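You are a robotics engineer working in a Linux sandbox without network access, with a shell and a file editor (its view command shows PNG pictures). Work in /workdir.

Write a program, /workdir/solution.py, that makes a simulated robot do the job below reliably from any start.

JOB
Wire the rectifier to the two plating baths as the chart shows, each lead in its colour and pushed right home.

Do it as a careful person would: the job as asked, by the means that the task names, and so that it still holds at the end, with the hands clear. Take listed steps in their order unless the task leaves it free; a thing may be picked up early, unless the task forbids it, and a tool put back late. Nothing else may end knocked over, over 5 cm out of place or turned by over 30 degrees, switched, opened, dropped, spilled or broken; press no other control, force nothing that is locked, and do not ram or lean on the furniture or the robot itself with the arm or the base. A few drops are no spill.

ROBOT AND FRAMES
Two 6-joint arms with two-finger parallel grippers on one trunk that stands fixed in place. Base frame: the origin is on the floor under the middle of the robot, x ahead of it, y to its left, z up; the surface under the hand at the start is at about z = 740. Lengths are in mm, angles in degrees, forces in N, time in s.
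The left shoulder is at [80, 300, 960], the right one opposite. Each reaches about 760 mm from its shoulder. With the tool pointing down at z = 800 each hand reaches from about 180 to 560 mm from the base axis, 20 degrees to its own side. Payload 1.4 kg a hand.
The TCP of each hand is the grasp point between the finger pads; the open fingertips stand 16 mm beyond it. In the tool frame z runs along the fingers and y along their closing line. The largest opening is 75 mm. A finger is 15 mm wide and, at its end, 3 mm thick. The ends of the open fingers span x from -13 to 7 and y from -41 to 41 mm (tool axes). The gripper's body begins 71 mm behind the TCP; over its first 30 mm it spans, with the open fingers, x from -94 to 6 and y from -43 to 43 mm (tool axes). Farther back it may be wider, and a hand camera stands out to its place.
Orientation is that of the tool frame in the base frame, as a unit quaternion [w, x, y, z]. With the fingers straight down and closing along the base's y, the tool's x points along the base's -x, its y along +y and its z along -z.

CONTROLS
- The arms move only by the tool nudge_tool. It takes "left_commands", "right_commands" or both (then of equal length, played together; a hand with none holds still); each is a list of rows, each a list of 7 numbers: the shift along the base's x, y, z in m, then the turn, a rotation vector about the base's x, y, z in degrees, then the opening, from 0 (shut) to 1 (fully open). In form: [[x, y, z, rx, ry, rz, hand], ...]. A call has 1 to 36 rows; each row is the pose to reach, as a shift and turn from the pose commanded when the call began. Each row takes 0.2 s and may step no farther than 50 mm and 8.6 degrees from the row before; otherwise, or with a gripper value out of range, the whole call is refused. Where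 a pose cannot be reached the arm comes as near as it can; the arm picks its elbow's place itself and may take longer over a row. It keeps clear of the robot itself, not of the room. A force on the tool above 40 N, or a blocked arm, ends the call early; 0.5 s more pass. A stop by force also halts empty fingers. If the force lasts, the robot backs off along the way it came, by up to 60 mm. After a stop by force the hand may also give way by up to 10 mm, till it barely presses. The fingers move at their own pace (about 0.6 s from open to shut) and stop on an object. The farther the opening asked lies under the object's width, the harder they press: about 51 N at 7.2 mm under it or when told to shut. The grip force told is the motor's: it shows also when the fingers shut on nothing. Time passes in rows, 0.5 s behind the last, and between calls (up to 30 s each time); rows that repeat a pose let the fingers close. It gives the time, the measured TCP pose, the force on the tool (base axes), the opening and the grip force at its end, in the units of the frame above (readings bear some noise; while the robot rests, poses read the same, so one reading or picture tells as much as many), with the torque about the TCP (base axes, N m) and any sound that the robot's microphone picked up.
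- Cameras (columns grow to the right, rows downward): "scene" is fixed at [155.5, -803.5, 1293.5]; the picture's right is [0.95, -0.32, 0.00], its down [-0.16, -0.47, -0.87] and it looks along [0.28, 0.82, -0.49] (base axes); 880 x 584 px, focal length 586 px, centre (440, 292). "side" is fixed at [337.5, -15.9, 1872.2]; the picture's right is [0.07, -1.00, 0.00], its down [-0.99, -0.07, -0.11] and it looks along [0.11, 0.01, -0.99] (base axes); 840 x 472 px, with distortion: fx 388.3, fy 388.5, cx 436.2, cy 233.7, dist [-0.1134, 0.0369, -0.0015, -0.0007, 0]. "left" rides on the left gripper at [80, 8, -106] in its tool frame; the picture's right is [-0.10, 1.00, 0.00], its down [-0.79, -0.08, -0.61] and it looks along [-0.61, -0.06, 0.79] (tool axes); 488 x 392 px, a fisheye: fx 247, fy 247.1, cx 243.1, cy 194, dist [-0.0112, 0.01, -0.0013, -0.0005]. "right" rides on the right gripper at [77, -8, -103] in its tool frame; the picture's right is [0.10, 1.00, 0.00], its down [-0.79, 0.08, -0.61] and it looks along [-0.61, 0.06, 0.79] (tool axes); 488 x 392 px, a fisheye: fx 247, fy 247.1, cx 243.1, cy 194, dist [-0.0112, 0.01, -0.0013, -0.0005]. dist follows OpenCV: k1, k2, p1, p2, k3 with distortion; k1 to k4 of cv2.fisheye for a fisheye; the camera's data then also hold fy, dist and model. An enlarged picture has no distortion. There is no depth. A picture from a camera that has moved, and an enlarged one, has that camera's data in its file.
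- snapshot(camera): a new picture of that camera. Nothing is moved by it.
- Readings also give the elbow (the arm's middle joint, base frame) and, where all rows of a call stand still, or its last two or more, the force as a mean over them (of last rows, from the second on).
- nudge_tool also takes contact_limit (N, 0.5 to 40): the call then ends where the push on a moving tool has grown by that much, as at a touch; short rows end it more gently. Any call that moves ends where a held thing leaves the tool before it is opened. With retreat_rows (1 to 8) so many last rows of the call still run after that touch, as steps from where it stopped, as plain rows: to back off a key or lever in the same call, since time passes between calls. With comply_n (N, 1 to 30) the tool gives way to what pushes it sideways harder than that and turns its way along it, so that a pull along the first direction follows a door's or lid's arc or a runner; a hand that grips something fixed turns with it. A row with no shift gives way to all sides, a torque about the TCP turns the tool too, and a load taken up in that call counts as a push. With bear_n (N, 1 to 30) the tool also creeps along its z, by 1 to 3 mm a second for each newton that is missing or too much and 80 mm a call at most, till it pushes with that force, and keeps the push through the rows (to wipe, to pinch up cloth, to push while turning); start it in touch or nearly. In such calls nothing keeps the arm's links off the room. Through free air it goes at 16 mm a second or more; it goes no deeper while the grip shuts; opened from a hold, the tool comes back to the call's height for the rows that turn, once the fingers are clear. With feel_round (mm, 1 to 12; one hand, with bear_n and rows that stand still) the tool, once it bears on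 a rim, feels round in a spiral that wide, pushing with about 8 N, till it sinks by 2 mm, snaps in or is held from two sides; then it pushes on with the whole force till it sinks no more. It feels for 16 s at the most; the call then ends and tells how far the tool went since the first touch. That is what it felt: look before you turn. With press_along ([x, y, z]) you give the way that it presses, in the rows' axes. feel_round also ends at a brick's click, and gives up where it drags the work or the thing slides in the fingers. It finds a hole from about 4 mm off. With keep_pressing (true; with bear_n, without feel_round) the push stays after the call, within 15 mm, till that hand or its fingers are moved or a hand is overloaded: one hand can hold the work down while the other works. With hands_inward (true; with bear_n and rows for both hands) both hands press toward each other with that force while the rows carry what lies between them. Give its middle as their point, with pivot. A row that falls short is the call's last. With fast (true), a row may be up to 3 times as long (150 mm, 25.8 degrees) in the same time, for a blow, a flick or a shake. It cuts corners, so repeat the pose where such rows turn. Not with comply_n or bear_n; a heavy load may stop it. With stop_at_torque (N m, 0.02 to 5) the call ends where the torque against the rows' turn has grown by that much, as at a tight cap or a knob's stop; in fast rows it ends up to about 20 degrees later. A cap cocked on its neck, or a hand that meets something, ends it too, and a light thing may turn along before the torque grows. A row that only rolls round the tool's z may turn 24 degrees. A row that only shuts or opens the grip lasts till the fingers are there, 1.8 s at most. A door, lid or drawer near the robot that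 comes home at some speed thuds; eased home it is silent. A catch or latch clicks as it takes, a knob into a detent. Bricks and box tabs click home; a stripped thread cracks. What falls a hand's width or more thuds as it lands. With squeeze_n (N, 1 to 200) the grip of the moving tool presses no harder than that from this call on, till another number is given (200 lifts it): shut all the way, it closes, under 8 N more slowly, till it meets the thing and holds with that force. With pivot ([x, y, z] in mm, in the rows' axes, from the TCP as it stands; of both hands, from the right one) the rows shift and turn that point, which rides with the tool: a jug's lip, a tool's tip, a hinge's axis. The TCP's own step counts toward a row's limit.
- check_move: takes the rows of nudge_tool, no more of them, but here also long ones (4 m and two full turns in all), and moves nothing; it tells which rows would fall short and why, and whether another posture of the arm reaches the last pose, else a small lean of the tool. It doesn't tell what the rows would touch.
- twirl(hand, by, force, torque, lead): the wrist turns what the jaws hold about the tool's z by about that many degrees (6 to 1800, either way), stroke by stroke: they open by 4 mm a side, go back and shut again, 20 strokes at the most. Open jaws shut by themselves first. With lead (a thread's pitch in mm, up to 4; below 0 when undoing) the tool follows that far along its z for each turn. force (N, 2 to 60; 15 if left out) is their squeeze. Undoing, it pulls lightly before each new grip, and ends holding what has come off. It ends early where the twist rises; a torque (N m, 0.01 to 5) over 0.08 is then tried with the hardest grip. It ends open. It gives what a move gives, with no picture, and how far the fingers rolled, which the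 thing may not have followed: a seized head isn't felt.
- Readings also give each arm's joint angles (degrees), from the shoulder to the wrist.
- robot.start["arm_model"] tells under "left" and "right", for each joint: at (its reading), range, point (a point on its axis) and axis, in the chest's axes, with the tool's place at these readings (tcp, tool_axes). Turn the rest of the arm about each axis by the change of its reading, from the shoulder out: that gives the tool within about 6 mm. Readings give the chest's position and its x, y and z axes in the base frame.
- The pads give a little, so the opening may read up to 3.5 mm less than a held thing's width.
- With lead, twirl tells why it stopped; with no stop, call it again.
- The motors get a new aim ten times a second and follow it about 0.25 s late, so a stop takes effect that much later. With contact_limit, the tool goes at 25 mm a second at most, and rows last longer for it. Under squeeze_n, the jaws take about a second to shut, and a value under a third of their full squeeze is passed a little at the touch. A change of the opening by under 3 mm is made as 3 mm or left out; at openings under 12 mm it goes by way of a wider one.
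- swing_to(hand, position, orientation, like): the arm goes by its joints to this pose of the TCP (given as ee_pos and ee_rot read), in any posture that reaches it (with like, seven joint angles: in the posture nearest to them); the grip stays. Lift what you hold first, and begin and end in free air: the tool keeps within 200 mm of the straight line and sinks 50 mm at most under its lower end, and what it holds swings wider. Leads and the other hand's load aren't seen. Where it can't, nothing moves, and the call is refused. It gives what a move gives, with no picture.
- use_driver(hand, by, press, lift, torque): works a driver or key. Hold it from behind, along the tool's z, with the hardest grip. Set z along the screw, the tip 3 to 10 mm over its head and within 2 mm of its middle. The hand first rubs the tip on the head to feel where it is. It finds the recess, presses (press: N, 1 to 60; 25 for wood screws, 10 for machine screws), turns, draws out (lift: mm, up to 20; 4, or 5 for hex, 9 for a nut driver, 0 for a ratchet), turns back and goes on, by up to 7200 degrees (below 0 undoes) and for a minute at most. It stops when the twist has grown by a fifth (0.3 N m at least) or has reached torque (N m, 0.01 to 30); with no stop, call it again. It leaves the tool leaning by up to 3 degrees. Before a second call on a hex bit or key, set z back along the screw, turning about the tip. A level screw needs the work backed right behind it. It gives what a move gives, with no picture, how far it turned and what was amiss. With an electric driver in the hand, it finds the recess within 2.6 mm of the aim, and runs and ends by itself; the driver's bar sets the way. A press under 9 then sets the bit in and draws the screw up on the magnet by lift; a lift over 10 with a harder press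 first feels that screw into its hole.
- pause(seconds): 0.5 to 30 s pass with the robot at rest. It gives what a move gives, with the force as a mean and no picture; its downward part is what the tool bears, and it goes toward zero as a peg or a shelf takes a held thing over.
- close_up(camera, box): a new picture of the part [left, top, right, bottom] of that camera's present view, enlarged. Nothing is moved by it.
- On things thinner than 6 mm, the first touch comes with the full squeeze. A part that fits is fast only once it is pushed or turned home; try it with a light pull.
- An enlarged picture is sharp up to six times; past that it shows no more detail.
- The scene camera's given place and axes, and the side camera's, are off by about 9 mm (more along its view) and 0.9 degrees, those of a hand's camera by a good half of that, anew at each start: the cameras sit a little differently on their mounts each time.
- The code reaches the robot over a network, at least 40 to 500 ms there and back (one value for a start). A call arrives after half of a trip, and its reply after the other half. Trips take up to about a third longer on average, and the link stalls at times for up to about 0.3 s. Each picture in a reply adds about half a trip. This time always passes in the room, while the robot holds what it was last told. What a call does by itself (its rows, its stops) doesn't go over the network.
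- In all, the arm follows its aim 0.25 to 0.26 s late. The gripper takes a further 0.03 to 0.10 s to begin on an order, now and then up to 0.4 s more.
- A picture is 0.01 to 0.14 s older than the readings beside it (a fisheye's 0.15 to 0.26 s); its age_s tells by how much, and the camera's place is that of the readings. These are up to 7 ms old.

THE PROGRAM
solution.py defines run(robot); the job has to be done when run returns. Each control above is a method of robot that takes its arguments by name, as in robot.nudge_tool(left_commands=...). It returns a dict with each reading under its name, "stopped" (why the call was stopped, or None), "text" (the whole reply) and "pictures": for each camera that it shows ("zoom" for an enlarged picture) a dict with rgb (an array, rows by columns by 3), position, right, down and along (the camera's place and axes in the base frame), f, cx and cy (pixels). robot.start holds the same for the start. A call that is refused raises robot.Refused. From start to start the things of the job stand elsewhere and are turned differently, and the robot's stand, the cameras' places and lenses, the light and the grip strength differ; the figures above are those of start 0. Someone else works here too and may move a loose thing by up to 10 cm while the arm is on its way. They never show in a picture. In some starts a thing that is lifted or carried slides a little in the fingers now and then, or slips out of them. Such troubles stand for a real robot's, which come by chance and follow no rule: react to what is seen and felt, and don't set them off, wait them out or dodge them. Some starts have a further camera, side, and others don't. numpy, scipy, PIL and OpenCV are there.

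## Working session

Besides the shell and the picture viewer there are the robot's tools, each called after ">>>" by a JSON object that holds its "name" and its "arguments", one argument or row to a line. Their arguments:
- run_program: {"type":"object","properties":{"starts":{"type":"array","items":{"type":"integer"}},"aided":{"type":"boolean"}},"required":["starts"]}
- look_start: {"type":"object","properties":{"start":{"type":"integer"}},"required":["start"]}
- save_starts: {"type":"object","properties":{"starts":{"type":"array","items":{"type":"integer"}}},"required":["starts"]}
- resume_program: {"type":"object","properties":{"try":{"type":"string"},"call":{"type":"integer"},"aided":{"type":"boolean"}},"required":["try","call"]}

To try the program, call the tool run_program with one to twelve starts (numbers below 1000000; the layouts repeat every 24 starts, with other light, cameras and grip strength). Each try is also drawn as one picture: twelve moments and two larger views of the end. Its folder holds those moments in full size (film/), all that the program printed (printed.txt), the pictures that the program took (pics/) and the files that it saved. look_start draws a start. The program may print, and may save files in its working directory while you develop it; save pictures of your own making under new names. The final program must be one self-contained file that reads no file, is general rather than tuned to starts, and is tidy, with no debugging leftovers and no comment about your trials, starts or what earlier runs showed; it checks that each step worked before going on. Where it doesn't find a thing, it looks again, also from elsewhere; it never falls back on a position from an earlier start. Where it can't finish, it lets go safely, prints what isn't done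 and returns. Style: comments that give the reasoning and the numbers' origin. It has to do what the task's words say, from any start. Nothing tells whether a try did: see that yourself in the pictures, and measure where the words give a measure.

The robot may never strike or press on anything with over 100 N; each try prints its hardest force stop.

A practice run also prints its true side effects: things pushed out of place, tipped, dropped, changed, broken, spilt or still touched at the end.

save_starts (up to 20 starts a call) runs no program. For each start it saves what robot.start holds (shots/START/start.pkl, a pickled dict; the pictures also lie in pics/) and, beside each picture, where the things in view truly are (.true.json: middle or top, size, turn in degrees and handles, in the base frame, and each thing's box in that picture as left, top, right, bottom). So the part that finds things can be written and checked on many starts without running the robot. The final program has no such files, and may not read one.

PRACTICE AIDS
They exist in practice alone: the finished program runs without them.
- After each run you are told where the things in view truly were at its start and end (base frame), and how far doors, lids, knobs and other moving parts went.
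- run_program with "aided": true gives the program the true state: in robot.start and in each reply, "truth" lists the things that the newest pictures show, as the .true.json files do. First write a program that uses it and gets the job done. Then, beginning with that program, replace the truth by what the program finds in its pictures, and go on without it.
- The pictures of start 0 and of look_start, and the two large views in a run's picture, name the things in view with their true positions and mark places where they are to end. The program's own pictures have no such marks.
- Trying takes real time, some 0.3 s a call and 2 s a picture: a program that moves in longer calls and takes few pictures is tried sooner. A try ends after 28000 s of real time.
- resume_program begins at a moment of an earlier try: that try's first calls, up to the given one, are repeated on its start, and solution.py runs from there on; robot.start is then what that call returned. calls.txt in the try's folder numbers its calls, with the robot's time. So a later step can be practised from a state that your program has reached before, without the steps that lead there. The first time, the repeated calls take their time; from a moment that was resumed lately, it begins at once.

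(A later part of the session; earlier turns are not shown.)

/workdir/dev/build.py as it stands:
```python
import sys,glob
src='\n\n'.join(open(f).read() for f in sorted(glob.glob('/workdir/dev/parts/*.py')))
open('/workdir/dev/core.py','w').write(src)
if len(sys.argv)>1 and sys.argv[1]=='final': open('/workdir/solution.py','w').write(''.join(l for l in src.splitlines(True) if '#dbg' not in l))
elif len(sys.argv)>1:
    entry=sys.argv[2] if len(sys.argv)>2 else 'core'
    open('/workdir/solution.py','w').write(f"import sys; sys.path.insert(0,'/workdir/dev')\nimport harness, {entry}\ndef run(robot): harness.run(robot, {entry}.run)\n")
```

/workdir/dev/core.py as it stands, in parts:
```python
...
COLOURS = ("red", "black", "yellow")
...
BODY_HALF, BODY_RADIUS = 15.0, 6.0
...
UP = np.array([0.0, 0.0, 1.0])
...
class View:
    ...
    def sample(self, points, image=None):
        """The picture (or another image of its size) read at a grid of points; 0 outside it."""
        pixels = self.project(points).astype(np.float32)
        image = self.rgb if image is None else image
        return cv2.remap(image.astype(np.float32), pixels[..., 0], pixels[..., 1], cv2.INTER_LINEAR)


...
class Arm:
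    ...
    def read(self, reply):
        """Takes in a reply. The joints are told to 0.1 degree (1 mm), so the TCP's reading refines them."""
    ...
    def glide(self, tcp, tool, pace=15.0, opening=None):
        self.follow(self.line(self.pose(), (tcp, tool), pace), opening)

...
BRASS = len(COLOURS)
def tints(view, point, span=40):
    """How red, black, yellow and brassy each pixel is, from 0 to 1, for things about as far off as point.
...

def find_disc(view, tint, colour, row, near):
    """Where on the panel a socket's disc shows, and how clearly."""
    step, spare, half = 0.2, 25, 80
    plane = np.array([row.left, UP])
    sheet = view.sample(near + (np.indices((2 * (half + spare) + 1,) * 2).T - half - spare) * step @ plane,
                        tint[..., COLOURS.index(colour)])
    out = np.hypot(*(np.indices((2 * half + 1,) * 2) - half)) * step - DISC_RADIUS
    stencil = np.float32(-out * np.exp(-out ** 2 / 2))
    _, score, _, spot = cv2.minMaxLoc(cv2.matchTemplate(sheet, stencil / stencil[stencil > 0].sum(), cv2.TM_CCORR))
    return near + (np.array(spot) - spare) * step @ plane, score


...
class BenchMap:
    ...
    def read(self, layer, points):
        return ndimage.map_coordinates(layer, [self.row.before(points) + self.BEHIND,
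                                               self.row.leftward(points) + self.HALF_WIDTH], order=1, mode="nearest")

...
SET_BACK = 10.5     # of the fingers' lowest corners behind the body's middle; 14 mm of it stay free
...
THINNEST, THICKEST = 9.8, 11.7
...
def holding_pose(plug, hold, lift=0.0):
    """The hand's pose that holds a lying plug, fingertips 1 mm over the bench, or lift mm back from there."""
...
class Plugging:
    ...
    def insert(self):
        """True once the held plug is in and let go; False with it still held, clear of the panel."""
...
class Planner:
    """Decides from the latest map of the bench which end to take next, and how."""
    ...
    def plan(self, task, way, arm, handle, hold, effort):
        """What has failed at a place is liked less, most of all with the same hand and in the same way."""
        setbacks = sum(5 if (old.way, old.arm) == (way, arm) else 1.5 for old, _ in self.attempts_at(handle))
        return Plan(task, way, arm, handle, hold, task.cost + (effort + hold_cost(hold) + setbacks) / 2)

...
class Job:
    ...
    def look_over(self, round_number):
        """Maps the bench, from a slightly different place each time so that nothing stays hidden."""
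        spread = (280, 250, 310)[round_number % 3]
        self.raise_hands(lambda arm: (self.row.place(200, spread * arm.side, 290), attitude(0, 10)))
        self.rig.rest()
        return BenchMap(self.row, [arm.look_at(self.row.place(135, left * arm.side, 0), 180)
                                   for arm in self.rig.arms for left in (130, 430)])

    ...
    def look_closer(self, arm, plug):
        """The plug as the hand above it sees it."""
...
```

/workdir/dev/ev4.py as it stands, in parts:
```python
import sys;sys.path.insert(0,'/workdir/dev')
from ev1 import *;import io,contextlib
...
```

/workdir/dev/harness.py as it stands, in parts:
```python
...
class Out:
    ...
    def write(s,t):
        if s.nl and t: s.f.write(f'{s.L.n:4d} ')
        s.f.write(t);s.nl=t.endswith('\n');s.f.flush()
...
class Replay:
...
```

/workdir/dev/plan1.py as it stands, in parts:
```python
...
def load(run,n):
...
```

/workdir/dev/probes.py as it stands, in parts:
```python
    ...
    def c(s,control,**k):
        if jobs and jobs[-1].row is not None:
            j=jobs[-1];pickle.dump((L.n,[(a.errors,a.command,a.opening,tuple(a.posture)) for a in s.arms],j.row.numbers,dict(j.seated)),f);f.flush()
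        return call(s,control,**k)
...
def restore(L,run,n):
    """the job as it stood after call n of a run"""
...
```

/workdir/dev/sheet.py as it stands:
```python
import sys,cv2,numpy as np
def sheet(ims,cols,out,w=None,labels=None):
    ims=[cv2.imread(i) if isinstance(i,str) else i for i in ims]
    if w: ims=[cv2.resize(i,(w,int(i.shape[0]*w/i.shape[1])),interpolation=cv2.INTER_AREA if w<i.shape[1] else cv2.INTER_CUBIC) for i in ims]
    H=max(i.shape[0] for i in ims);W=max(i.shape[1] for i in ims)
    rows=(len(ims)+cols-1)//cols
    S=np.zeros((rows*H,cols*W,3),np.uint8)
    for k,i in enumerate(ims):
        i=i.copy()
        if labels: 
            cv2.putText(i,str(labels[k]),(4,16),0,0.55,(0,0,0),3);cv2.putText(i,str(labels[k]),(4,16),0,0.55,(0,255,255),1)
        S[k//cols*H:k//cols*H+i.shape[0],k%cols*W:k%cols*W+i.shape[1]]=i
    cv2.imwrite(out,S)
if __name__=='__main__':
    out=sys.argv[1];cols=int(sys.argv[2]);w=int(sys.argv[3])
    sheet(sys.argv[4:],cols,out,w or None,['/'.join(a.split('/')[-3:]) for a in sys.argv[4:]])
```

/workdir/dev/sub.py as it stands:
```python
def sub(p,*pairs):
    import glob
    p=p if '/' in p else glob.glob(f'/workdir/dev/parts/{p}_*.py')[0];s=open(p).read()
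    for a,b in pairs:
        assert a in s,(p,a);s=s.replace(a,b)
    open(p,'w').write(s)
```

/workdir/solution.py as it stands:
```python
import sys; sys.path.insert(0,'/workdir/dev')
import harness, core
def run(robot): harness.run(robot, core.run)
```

View /workdir/v/a.png

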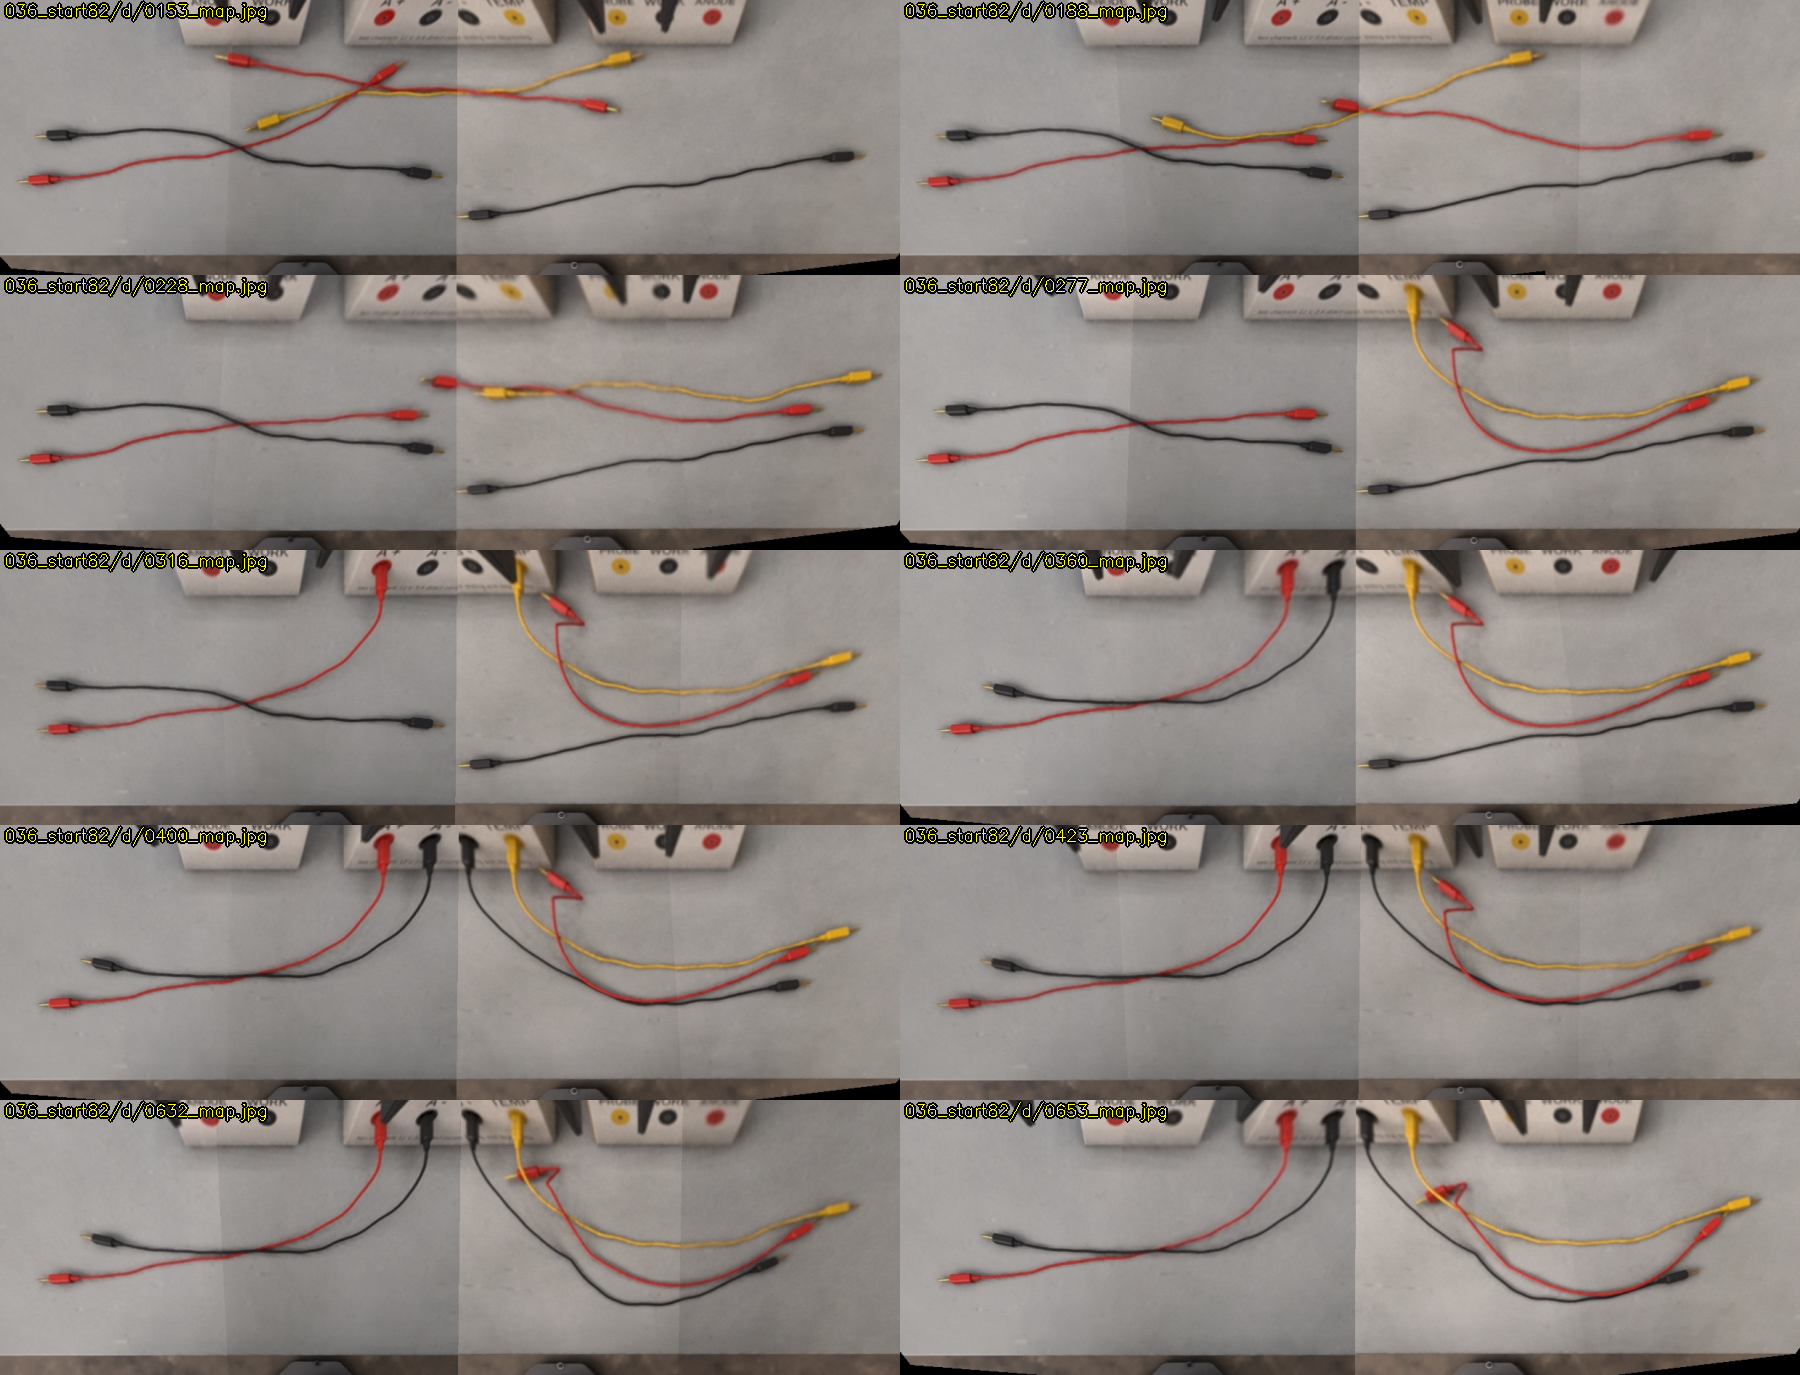

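```bash
cd /workdir; cat > dev/dump_hover.py <<'E'
"""replays runs with the code they used; dumps hover views"""
import sys,glob,pickle,io,contextlib,types,os
sys.path.insert(0,'/workdir/dev');import harness
for d in sys.argv[1:]:
    m=types.ModuleType('core');sys.modules['core']=m;exec(open(d+'/core_used.txt').read(),m.__dict__)
    R=harness.Replay(d);out=[]
    def dbg(kind,view,plug,*a):
        if kind=='hover': out.append((R.n,view,plug))
    m.DBG=dbg
    try:
        with contextlib.redirect_stdout(io.StringIO()): m.run(R)
    except Exception as e: print(d,'ended',repr(e))
    pickle.dump(out,open(d+'/hover.pkl','wb'));print(d,len(out),flush=True)
E
export OMP_NUM_THREADS=1; (ls -d runs/03[456]_* | xargs -P2 -n1 python3 dev/dump_hover.py > /tmp/dump.log 2>&1 &) ; for x in "027_start0 803" "027_start10 287" "027_start10 617" "032_start114 754" "032_start114 778" "032_start114 953"; do set -- $x; echo $x; awk -v a=$2 '$1>=a&&$1<a+45' runs/$1/out.txt | awk '/loose/{exit} 1' | grep 'held\|out\|Starting\|lay' | cut -c1-100; done; grep ' shut' runs/035_start58/out.txt | awk '{printf "%s:%s ",$1,$NF}'; echo; grep ' shut' runs/036_start82/out.txt | awk '{printf "%s:%s ",$1,$NF}'; echo; grep -h ' shut' runs/03[456]*/out.txt | tr -d '[]' | awk '$NF>10{s+=$5;q+=$5*$5;n++}END{print s/n,sqrt(q/n-s*s/n/n)}';  grep -h ' held' runs/03[456]*/out.txt | grep -v stopped| tr -d '[]' | awk '{s+=$5;q+=$5*$5;n++}END{print s/n,sqrt(q/n-s*s/n/n)}'
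```

```text
027_start0 803
 820    held [  0.45   0.   -10.92] 49.0 0.76 disc [ 0.01 -3.    0.4 ] 0.91 room 15.9
 823    held [ -0.05  -0.   -11.82] 49.0 0.78 disc [ 0.01 -3.    0.4 ] 0.91 room 15.5
 835    out degreasing anode [np.float64(-0.6)]
027_start10 287
 300    held [-1.02  0.   -9.55] 44.0 0.79 disc [0.05 4.   0.6 ] 0.84 room 11.4
 303    held [ -1.02   0.   -10.55] 44.0 0.84 disc [0.05 4.   0.6 ] 0.84 room 11.4
 322    out A+ [np.float64(0.4)]
027_start10 617
 626    held [-0.3  0.  -4.3] 42.0 0.74 disc [-0.  -0.2  1.2] 0.88 room 9.1
 636    out B+ [np.float64(-0.1)]
 653    out B+ [np.float64(-1.4)]
032_start114 754
 758 Starting this step over: the lead is caught on something.
032_start114 778
 779    lay down [382.42 -18.88 746.  ] -95.5552876076085
 781 Starting this step over: the lead is caught on something.
032_start114 953
 958 Starting this step over: the lead is caught on something.
73:11.0 97:11.1 122:11.0 150:11.0 177:10.9 205:11.1 230:11.0 254:11.0 278:11.1 301:10.9 325:11.1 352:11.1 378:11.0 422:11.0 465:11.0 507:11.2 533:0.0 554:11.1 578:11.0 603:11.0 649:10.9 689:10.8 730:11.0 775:11.1 815:11.0 862:11.0 
77:11.1 101:11.1 127:11.1 135:11.1 161:11.1 168:11.1 198:11.1 207:11.1 240:11.4 285:11.1 325:11.1 368:11.1 412:0.0 436:0.0 455:0.0 502:0.0 520:2.7 584:0.0 618:2.4 639:2.1 662:15.3 681:15.3 700:11.1 744:10.8 788:11.1 829:11.1 873:11.1 916:11.1 
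0.464 1.0312
-0.255761 1.44597
```

```bash
sleep 570; cat /tmp/dump.log
```

```text
runs/034_start114 16
runs/034_start110 20
runs/034_start119 20
runs/034_start121 21
```

```bash
sleep 570; cat /tmp/dump.log
```

```text
runs/034_start114 16
runs/034_start110 20
runs/034_start119 20
runs/034_start121 21
runs/035_start50 14
runs/035_start48 26
runs/035_start52 15
runs/035_start51 19
runs/035_start53 17
```

```bash
cd /workdir; cat > dev/ev5.py <<'E'
"""foreign cords beside a hovered plug"""
import sys,glob,pickle,re;sys.path.insert(0,'/workdir/dev')
from core import *
rows=[]
for f in sorted(glob.glob('runs/*/hover.pkl')):
    d=f[:-10];L=open(d+'/out.txt').read().split('\n')
    for n,view,plug in pickle.load(open(f,'rb')):
        k=max(i for i,l in enumerate(L) if 'loose' in l and int(l.split()[0])<n)
        way=next(l for l in L[k:] if ' plan ' in l).split()[2]
        tint=tints(view,plug.middle)
        along,across=np.mgrid[-50:50:.5,-25:25:.5]
        pts=plug.middle-4*UP+along[...,None]*plug.axis+across[...,None]*np.cross(UP,plug.axis)
        t=view.sample(pts,tint);foreign=np.delete(t[...,:BRASS],COLOURS.index(plug.colour),-1).max(-1)
        zone=(along>-22)&(along<2)&(abs(across)<13)
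        s=foreign[zone].sum()*.25/24
        im=np.hstack([view.sample(pts).astype(np.uint8),np.uint8(np.dstack([foreign*255,foreign*255,zone*100]))])[::-1,:,::-1].copy()
        cv2.putText(im,f'{d[5:8]}/{d[14:]} {n} {way} {s:.1f}',(2,12),0,.4,(0,255,0))
        rows.append((s,way,im))
rows.sort(key=lambda r:-r[0]);print(len(rows),[round(float(r[0]),1) for r in rows[:70]])
ims=[r[2] for r in rows[:48]]
cv2.imwrite('v/a.png',np.vstack([np.hstack(ims[i:i+8]) for i in range(0,48,8)]))
E
sleep 540; cat /tmp/dump.log | wc -l
```

```text
15
```

```bash
sleep 570; cat /tmp/dump.log | wc -l
```

```text
18
```

```bash
cd /workdir; for i in $(seq 50); do pgrep -f dump_hover.py >/dev/null || break; sleep 10; done; tail -9 /tmp/dump.log; python3 dev/ev5.py
```

```text
runs/035_start58 26
runs/035_start60 16
runs/035_start70 16
runs/036_start54 18
runs/036_start55 17
runs/036_start56 19
runs/036_start72 18
runs/036_start73 18
runs/036_start82 28
344 [13.0, 11.5, 10.3, 9.4, 9.1, 8.9, 8.5, 8.0, 7.8, 7.4, 7.1, 7.0, 6.9, 6.8, 6.7, 6.7, 6.6, 6.5, 6.5, 6.4, 6.4, 6.4, 6.1, 6.0, 6.0, 5.9, 5.7, 5.6, 5.5, 5.5, 5.5, 5.4, 5.4, 5.4, 5.4, 5.2, 5.2, 5.2, 5.2, 5.1, 5.0, 5.0, 5.0, 5.0, 4.9, 4.9, 4.9, 4.8, 4.7, 4.7, 4.7, 4.7, 4.7, 4.7, 4.6, 4.6, 4.6, 4.5, 4.5, 4.5, 4.4, 4.4, 4.4, 4.4, 4.3, 4.2, 4.2, 4.2, 4.2, 4.1]
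```

View /workdir/v/a.png

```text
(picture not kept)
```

```bash
cd /workdir/dev; python3 - <<'E'
from sub import sub
sub('d',('''def find_disc(''','''def cord_alongside(view, plug):
    """How surely a cord of another colour runs through where the fingers will shut on a lying plug.

    Close by, the plug's shadow is nearly as dark as a black cord. But it is not thin, and it does
    not run on past both ends of the plug.
    """
    tint = tints(view, plug.middle, 9)[..., :BRASS]
    aside, slant, along = np.ix_(np.arange(-12, 13), np.linspace(-0.7, 0.7, 29), np.arange(-35, 50))
    spots = np.stack(np.broadcast_arrays(along - SET_BACK, aside + slant * along, 2 - BODY_RADIUS), -1)
    points = plug.middle + spots.reshape(-1, along.size, 3) @ [plug.axis, np.cross(UP, plug.axis), UP]
    foreign = view.sample(points, np.delete(tint, COLOURS.index(plug.colour), -1).max(-1))
    bare = (np.abs(spots[..., 1]) > BODY_RADIUS).reshape(foreign.shape)
    return np.max((foreign * bare).sum(1) / np.maximum(bare.sum(1), 45))


def find_disc('''))
E
cd ..; grep -n -A12 'def whitened' dev/parts/*.py; python3 dev/build.py dev; python3 - <<'E'
s=open('/workdir/dev/ev5.py').read()
s=s.replace("s=foreign[zone].sum()*.25/24","s=cord_alongside(view,plug)").replace("tints(view,plug.middle)","tints(view,plug.middle,9)").replace("{s:.1f}","{s:.2f}").replace("r[0]),1)","r[0]),2)")
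open('/workdir/dev/ev5.py','w').write(s)
E
python3 dev/ev5.py
```

```text
dev/parts/c_survey.py:4:def whitened(rgb, size):
dev/parts/c_survey.py-5-    """Each channel as a share of the pale ground within size pixels, which undoes light and colour cast."""
dev/parts/c_survey.py-6-    size, rgb = int(size) | 1, rgb.astype(np.float32)
dev/parts/c_survey.py-7-    dull = cv2.GaussianBlur(rgb.min(-1), (0, 0), 1 + size / 40) + 1
dev/parts/c_survey.py-8-    ground = cv2.morphologyEx(dull, cv2.MORPH_CLOSE, np.ones((size, size), np.uint8))
dev/parts/c_survey.py-9-    pale = (dull / ground) ** 8 * dull ** 2
dev/parts/c_survey.py-10-    window = (2 * size + 1,) * 2
dev/parts/c_survey.py-11-    cast = cv2.blur((rgb + 1) * pale[..., None], window) / cv2.blur(dull * pale, window)[..., None]
dev/parts/c_survey.py-12-    return rgb / (ground[..., None] * cast)
dev/parts/c_survey.py-13-
dev/parts/c_survey.py-14-
dev/parts/c_survey.py-15-def colour_name(shares):
dev/parts/c_survey.py-16-    red, green, blue = shares
344 [1.0, 1.0, 1.0, 1.0, 1.0, 1.0, 0.99, 0.99, 0.99, 0.99, 0.98, 0.86, 0.66, 0.64, 0.6, 0.58, 0.57, 0.55, 0.54, 0.5, 0.5, 0.49, 0.45, 0.44, 0.41, 0.4, 0.4, 0.39, 0.38, 0.37, 0.37, 0.36, 0.36, 0.35, 0.34, 0.32, 0.32, 0.31, 0.3, 0.28, 0.28, 0.27, 0.27, 0.26, 0.25, 0.25, 0.24, 0.24, 0.24, 0.24, 0.24, 0.23, 0.23, 0.22, 0.22, 0.22, 0.22, 0.22, 0.22, 0.22, 0.21, 0.2, 0.2, 0.19, 0.19, 0.18, 0.18, 0.18, 0.18, 0.18]
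```

View /workdir/v/a.png

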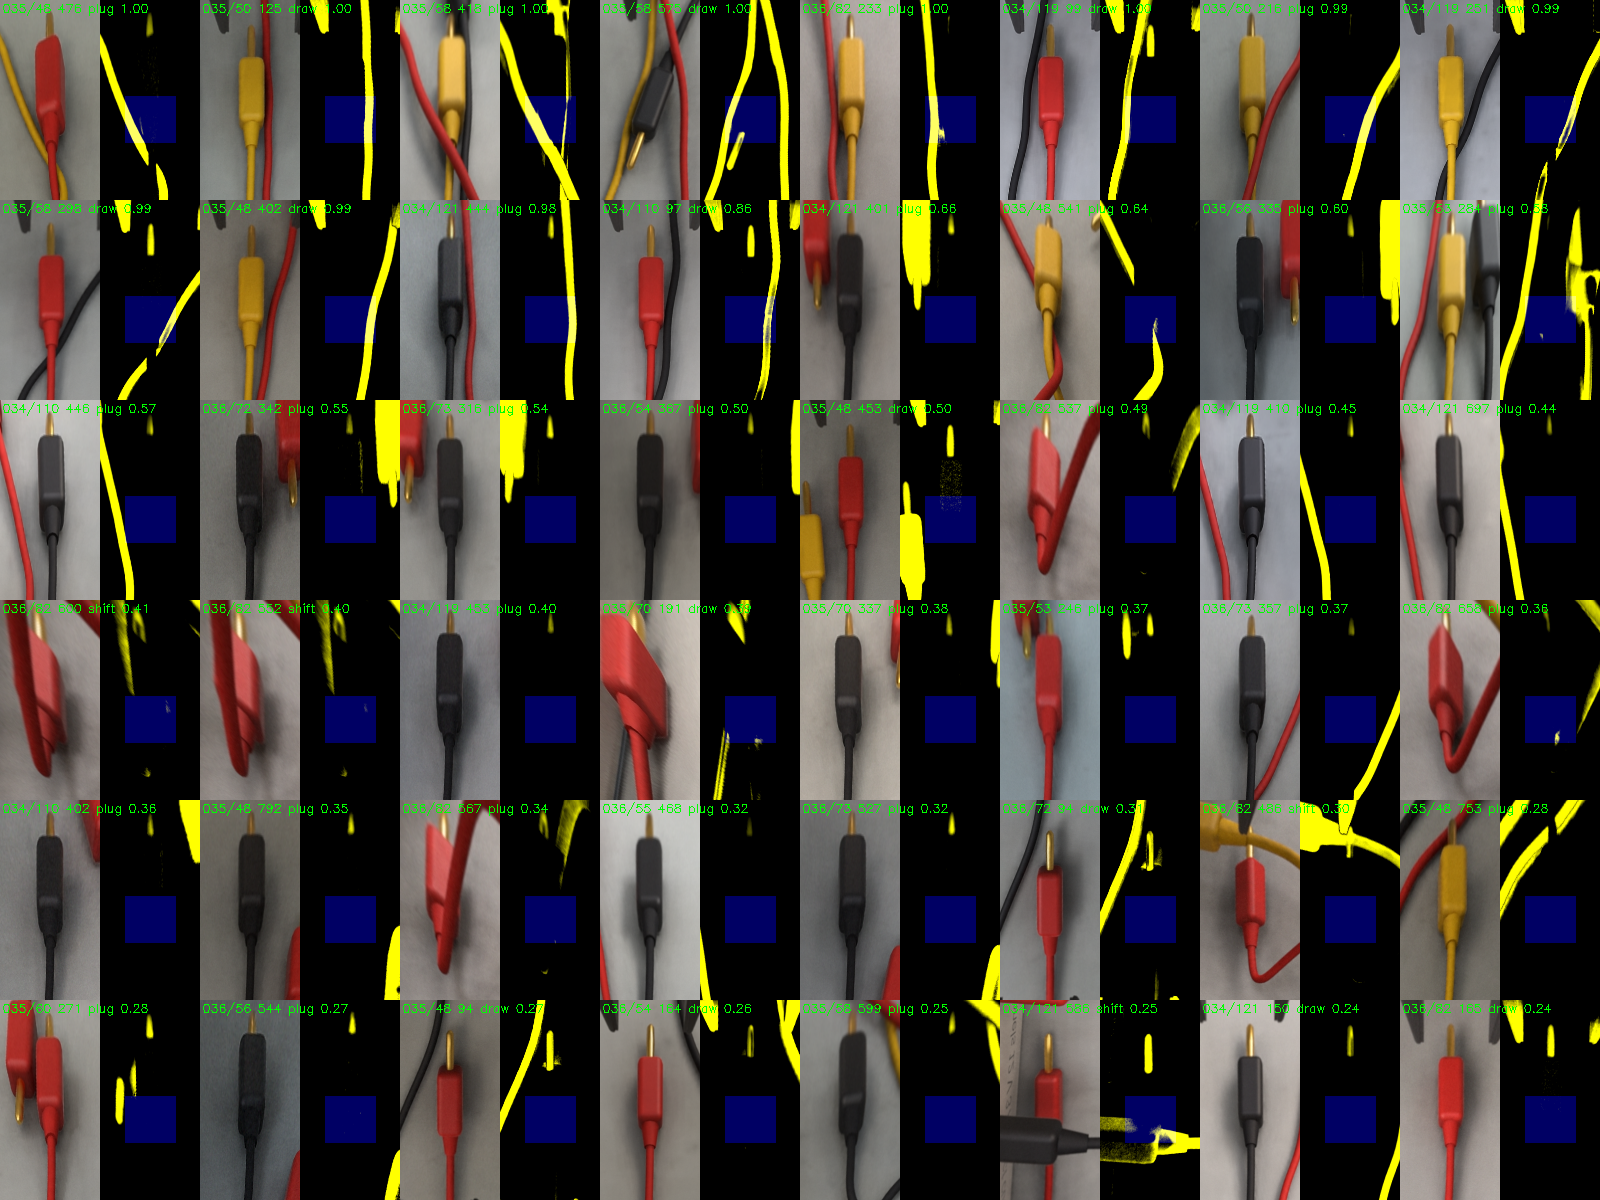

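```bash
cd /workdir/dev; python3 - <<'E'
from sub import sub
sub('h',('''        if plan.way != "tug":
            handle = self.look_closer(arm, handle)
''','''        crowded = False
        if plan.way != "tug":
            handle, crowded = self.look_closer(arm, handle)
'''),
('''        # If a cord alongside was caught last time, the fingers stay above it. After a miss, for a cord,
        # and where a roll leaves one finger high, they bear on the bench, which rules out errors of height.
        lift = 3.5 if widths and widths[-1] > THICKEST else 0.0
        arm.glide(*holding_pose(handle, hold, lift), 5)
        if not lift and (plan.way == "tug" or abs(hold.roll) > 10 or widths and widths[-1] < THINNEST):
''','''        # The fingers stay above a 4 mm cord that is seen alongside or was caught last time. After a miss, for
        # a cord, and where a roll leaves one finger high, they bear on the bench, which rules out errors of height.
        missed, caught = (widths[-1] < THINNEST, widths[-1] > THICKEST) if widths else (False, False)
        lift = 3.5 if caught or crowded and not missed else 0.0
        arm.glide(*holding_pose(handle, hold, lift), 5)
        if not lift and (plan.way == "tug" or abs(hold.roll) > 10 or missed):
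'''),
('''"""The plug as the hand above it sees it."""''','''"""The plug as the hand above it sees it, and whether another lead's cord lies alongside."""'''),
('''        return seen._replace(middle=seen.middle + np.clip(0.8 * (plug.middle - seen.middle) @ ray, -5, 3) * ray)
''','''        middle = seen.middle + np.clip(0.8 * (plug.middle - seen.middle) @ ray, -5, 3) * ray
        return seen._replace(middle=middle), cord_alongside(view, seen)
'''))
sub('d',('''    """How surely a cord of another colour runs''','''    """Whether a cord of another colour runs'''),
('''    not run on past both ends of the plug.
''','''    not run on past both ends of the plug. A cord fills nearly all of some straight line there, a
    neighbouring plug up to two thirds.
'''),
('np.maximum(bare.sum(1), 45))','np.maximum(bare.sum(1), 45)) > 0.7'))
E
cat x5.py; grep -n 'loose' ../runs/035_start58/out.txt | cut -c1-12 | tr '\n' ' '; sed -n '219,223p' ../runs/036_start82/calls.txt | cut -c1-80;  grep -c . ../runs/036_start82/calls.txt; grep 'is home' ../runs/035_start58/out.txt | head -2;  grep 'is home' ../runs/034_start121/out.txt | head -3
```

```text
from core import *
import probes
def run(L):
    rundir,n,rounds=eval(open('/tmp/exp.txt').read())
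    job=probes.restore(L,rundir,n);job.ROUNDS=rounds;job.run();job.look_over(0)
1:  65    lo 12:  88    l 23: 114    l 34: 138    l 45: 168    l 56: 196    l 67: 222    l 78: 246    l 89: 270    l 100: 293     111: 316     122: 340     133: 367     155: 413     176: 456     199: 498     210: 521     221: 544     232: 570     243: 594     266: 639     288: 680     309: 722     330: 766     350: 806     372: 853     219 370.6 s nudge_tool
220 372.1 s nudge_tool
221 373.5 s nudge_tool
222 377.1 s nudge_tool
223 380.8 s nudge_tool
975
 406 The red plug is home in A+.
 449 The yellow plug is home in temp.
 346 The yellow plug is home in temp.
 389 The red plug is home in A+.
 432 The black plug is home in A-.
```

```bash
cd /workdir; cat dev/probes.py
```

```text
import core,cv2,numpy as np,pickle,os
def install(L):
    os.makedirs('d',exist_ok=True)
    def DBG(tag,view,plug,pt=None):
        im=view.rgb[...,::-1].copy();dot=lambda P,c:cv2.circle(im,tuple(np.clip(view.project(P),-999,999).round().astype(int)),2,c,-1)
        if plug is not None:
            for t in(-15,15,33): dot(plug.middle+t*plug.axis,(0,255,0))
        if pt is not None: dot(pt,(255,255,0))
        cv2.imwrite(f'd/{L.n:04d}_{tag}.jpg',im[::-1,::-1])
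    core.DBG=DBG
    init=core.BenchMap.__init__
    def f(s,row,views):
        init(s,row,views);b,l=np.mgrid[-60:320,620:-620:-1];P=row.place(b,l,4);best=np.full(b.shape,1e9);mos=np.zeros((*b.shape,3))
        for v in views:
            d=np.where(v.sample(P,np.ones(v.rgb.shape[:2]))>0.99,np.linalg.norm(P-v.place,axis=-1),1e9);m=d<best;best[m]=d[m];mos[m]=v.sample(P)[m]
        cv2.imwrite(f'd/{L.n:04d}_map.jpg',np.uint8(mos[...,::-1]));pickle.dump((row.numbers,views),open(f'd/{L.n:04d}_map.pkl','wb'))
    core.BenchMap.__init__=f
    keep_states(L,'state.pkl')
def keep_states(L,path):
    f=open(path,'wb');jobs=[];ji=core.Job.__init__;call=core.Rig.call
    def init(s,rig,row): ji(s,rig,row);jobs.append(s)
    def c(s,control,**k):
        if jobs and jobs[-1].row is not None:
            j=jobs[-1];pickle.dump((L.n,[(a.errors,a.command,a.opening,tuple(a.posture)) for a in s.arms],j.row.numbers,dict(j.seated)),f);f.flush()
        return call(s,control,**k)
    core.Job.__init__=init;core.Rig.call=c
def restore(L,run,n):
    """the job as it stood after call n of a run"""
    import harness
    run='/workdir/runs/'+run;now=L.start;L.start=next(harness.load(run))[2];rig=core.Rig(L)
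    with open(run+'/state.pkl','rb') as f:
        while True:
            m,arms,row,seated=pickle.load(f)
            if m==n: break
    for a,(e,c,o,p) in zip(rig.arms,arms): a.errors,a.command,a.opening,a.posture=e,c,o,core.Posture(*p)
    job=core.Job(rig,core.Row(*row));job.seated.update(seated);rig.rest()
    return job
```

```bash
cd /workdir; cat > dev/x6.py <<'E'
from core import *
import probes
CASES=[('036_start82',221),('035_start58',406),('034_start121',432)]
def run(L):
    t=lambda c: float(open(f'/workdir/runs/{c[0]}/calls.txt').read().split('\n')[c[1]-1].split()[1])
    rundir,n=min(CASES,key=lambda c:abs(t(c)-L.pause(seconds=0.5)['t']));print(rundir,n)
    Planner.needs_drawing=lambda s,t:False
    job=probes.restore(L,rundir,n);job.ROUNDS=1;job.run();job.look_over(0)
E
for c in "036_start82 221" "035_start58 406" "034_start121 432"; do set -- $c; sed -n ${2}p runs/$1/calls.txt; done; grep -c crowded dev/parts/h_job.py; python3 dev/build.py dev x6
```

```text
221 373.5 s nudge_tool
406 701.3 s close_up
432 794.3 s close_up
3
```

>>> {"name": "resume_program", "arguments": {
  "try": "036_start82",
  "call": 221
}}

```text
start 82: the program ran to its end; ended at 467 s after 60 calls; force stops 0; side effects: none; picture: runs/037_start82/film.png
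truly, at the start (base frame, mm): red lead middle [447.0, 75.0, 743.0]; red plug middle [354.0, 308.0, 746.0], turned 98.0 degrees; red plug middle [527.0, -163.0, 746.0], turned 10.0 degrees; black lead middle [378.0, 52.0, 743.0]; black plug middle [429.0, 298.0, 746.0], turned 87.0 degrees; black plug middle [333.0, -196.0, 746.0], turned 39.0 degrees; yellow lead middle [477.0, -43.0, 742.0]; yellow plug middle [420.0, 198.0, 749.0], turned -175.0 degrees; yellow plug middle [517.0, -290.0, 746.0], turned 26.0 degrees; black lead middle [317.0, -277.0, 742.0]; black plug middle [299.0, -25.0, 746.0], turned 85.0 degrees; black plug middle [334.0, -528.0, 746.0], turned 77.0 degrees; red lead middle [492.0, -12.0, 743.0]; red plug middle [516.0, 238.0, 746.0], turned 113.0 degrees; red plug middle [451.0, -261.0, 746.0], turned 6.0 degrees
truly, at the end (base frame, mm): red lead middle [387.0, 262.0, 742.0]; red plug middle [347.0, 511.0, 746.0], turned 105.0 degrees; red plug middle [407.0, 11.0, 746.0], turned 69.0 degrees; black lead middle [397.0, 239.0, 743.0]; black plug middle [414.0, 488.0, 746.0], turned 155.0 degrees; black plug middle [361.0, -9.0, 746.0], turned 79.0 degrees; yellow lead middle [431.0, -350.0, 752.0]; yellow plug middle [529.0, -162.0, 785.0], turned -160.0 degrees; yellow plug middle [453.0, -593.0, 746.0], turned 156.0 degrees; black lead middle [345.0, -341.0, 742.0]; black plug middle [304.0, -92.0, 746.0], turned 86.0 degrees; black plug middle [383.0, -590.0, 746.0], turned 93.0 degrees; red lead middle [420.0, -298.0, 743.0]; red plug middle [462.0, -54.0, 746.0], turned 4.0 degrees; red plug middle [412.0, -548.0, 746.0], turned 136.0 degrees
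```

>>> {"name": "resume_program", "arguments": {
  "try": "035_start58",
  "call": 406
}}

```text
start 58: the program ran to its end; ended at 789 s after 54 calls; force stops 0; side effects: none; picture: runs/038_start58/film.png
truly, at the start (base frame, mm): red lead middle [447.0, 75.0, 743.0]; red plug middle [354.0, 308.0, 746.0], turned 98.0 degrees; red plug middle [527.0, -163.0, 746.0], turned 10.0 degrees; black lead middle [378.0, 52.0, 743.0]; black plug middle [429.0, 298.0, 746.0], turned 87.0 degrees; black plug middle [333.0, -196.0, 746.0], turned 39.0 degrees; yellow lead middle [477.0, -43.0, 742.0]; yellow plug middle [420.0, 198.0, 749.0], turned -175.0 degrees; yellow plug middle [517.0, -290.0, 746.0], turned 26.0 degrees; black lead middle [317.0, -277.0, 742.0]; black plug middle [299.0, -25.0, 746.0], turned 85.0 degrees; black plug middle [334.0, -528.0, 746.0], turned 77.0 degrees; red lead middle [492.0, -12.0, 743.0]; red plug middle [516.0, 238.0, 746.0], turned 113.0 degrees; red plug middle [451.0, -261.0, 746.0], turned 6.0 degrees
truly, at the end (base frame, mm): red lead middle [377.0, 193.0, 751.0]; red plug middle [316.0, 426.0, 746.0], turned 11.0 degrees; red plug middle [529.0, 62.0, 785.0], turned -111.0 degrees; black lead middle [386.0, 253.0, 743.0]; black plug middle [413.0, 495.0, 746.0], turned 112.0 degrees; black plug middle [318.0, 13.0, 746.0], turned 71.0 degrees; yellow lead middle [418.0, -346.0, 751.0]; yellow plug middle [529.0, -162.0, 785.0], turned -73.0 degrees; yellow plug middle [424.0, -590.0, 746.0], turned 154.0 degrees; black lead middle [325.0, -351.0, 743.0]; black plug middle [274.0, -112.0, 746.0], turned -174.0 degrees; black plug middle [384.0, -592.0, 746.0], turned 59.0 degrees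; red lead middle [401.0, -259.0, 743.0]; red plug middle [359.0, -37.0, 746.0], turned 167.0 degrees; red plug middle [310.0, -482.0, 746.0], turned -162.0 degrees
```

>>> {"name": "resume_program", "arguments": {
  "try": "034_start121",
  "call": 432
}}

```text
start 121: the program ran to its end; ended at 882 s after 52 calls; force stops 0; side effects: none; picture: runs/039_start121/film.png
truly, at the start (base frame, mm): red lead middle [383.0, 166.0, 743.0]; red plug middle [325.0, 411.0, 746.0], turned -9.0 degrees; red plug middle [440.0, -79.0, 746.0], turned 84.0 degrees; black lead middle [334.0, 161.0, 742.0]; black plug middle [379.0, 409.0, 746.0], turned 89.0 degrees; black plug middle [294.0, -87.0, 746.0], turned 72.0 degrees; yellow lead middle [455.0, -87.0, 742.0]; yellow plug middle [461.0, 165.0, 746.0], turned 77.0 degrees; yellow plug middle [448.0, -339.0, 746.0], turned 92.0 degrees; black lead middle [302.0, -131.0, 743.0]; black plug middle [299.0, 120.0, 746.0], turned -89.0 degrees; black plug middle [294.0, -383.0, 746.0], turned 42.0 degrees; red lead middle [341.0, 10.0, 743.0]; red plug middle [326.0, 262.0, 746.0], turned -83.0 degrees; red plug middle [351.0, -242.0, 746.0], turned 74.0 degrees
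truly, at the end (base frame, mm): red lead middle [337.0, 318.0, 751.0]; red plug middle [313.0, 559.0, 746.0], turned 13.0 degrees; red plug middle [479.0, 162.0, 785.0], turned -164.0 degrees; black lead middle [344.0, 278.0, 752.0]; black plug middle [286.0, 520.0, 746.0], turned 0.0 degrees; black plug middle [479.0, 106.0, 785.0], turned 103.0 degrees; yellow lead middle [385.0, -217.0, 750.0]; yellow plug middle [479.0, -62.0, 785.0], turned -23.0 degrees; yellow plug middle [484.0, -421.0, 746.0], turned -162.0 degrees; black lead middle [341.0, -184.0, 754.0]; black plug middle [479.0, -6.0, 785.0], turned -39.0 degrees; black plug middle [282.0, -426.0, 746.0], turned 136.0 degrees; red lead middle [290.0, -190.0, 743.0]; red plug middle [283.0, 61.0, 746.0], turned 25.0 degrees; red plug middle [303.0, -442.0, 746.0], turned -49.0 degrees
```

```bash
cd /workdir; for d in runs/03[789]*; do grep -v 'push\|pairs\|loose\| plan \|sway\|touch\|lined' $d/out.txt | cut -c1-110; done; python3 dev/sheet.py /workdir/v/a.png 2 700 $(for d in runs/03[789]*; do ls $d/d/*held.jpg | head -1; ls $d/d/*map.jpg | tail -1; done)
```

```text
   3 036_start82 221
  18    hover [-1.5  2.5  0. ] 1.5 0.8
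  24    down [-0.47  0.11 -0.34] (42.0, 0, 0) 3.5
  25    shut [ 0.13 -0.12 -0.52] 11.1
  35    held [ 0.98  0.   -3.55] 44.0 0.86 disc [0.01 0.4  0.  ] 0.91 room 13.2
  41    in  right [ 7.11 -2.69  0.61]
  47    > heard: snap
  53    out temp [0.1]
  53 The yellow plug is home in temp.
  60 wall 161 cpu 16
   3 035_start58 406
  18    hover [-6.   9.5  0. ] 0.0 0.81
  20    down [-0.18  1.02 -0.71] (42.0, 0, 0) 3.5
  21    shut [ 0.16  0.45 -0.54] 11.1
  32    held [-2.61 -0.   -3.38] 43.0 0.87 disc [0.01 0.6  0.6 ] 0.91 room 8.2
  37    in  right [ 8.28 -2.29  0.36]
  41    > heard: snap
  47    out temp [-0.3]
  47 The yellow plug is home in temp.
  54 wall 159 cpu 19
   3 034_start121 432
  18    hover [-1.5  1.   0. ] 1.5 0.84
  20    down [-0.61  0.84  0.27] (42.0, 0, 0) 3.5
  21    shut [0.63 0.53 0.73] 11.2
  32    held [-1.81 -0.   -1.68] 43.0 0.92 disc [-0.  -0.2  1. ] 0.94 room 8.9
  34    in  right [ 7.25 -1.88 -0.03]
  37    > heard: snap
  45    out B- [0.1]
  45 The black plug is home in B-.
  52 wall 119 cpu 13
```

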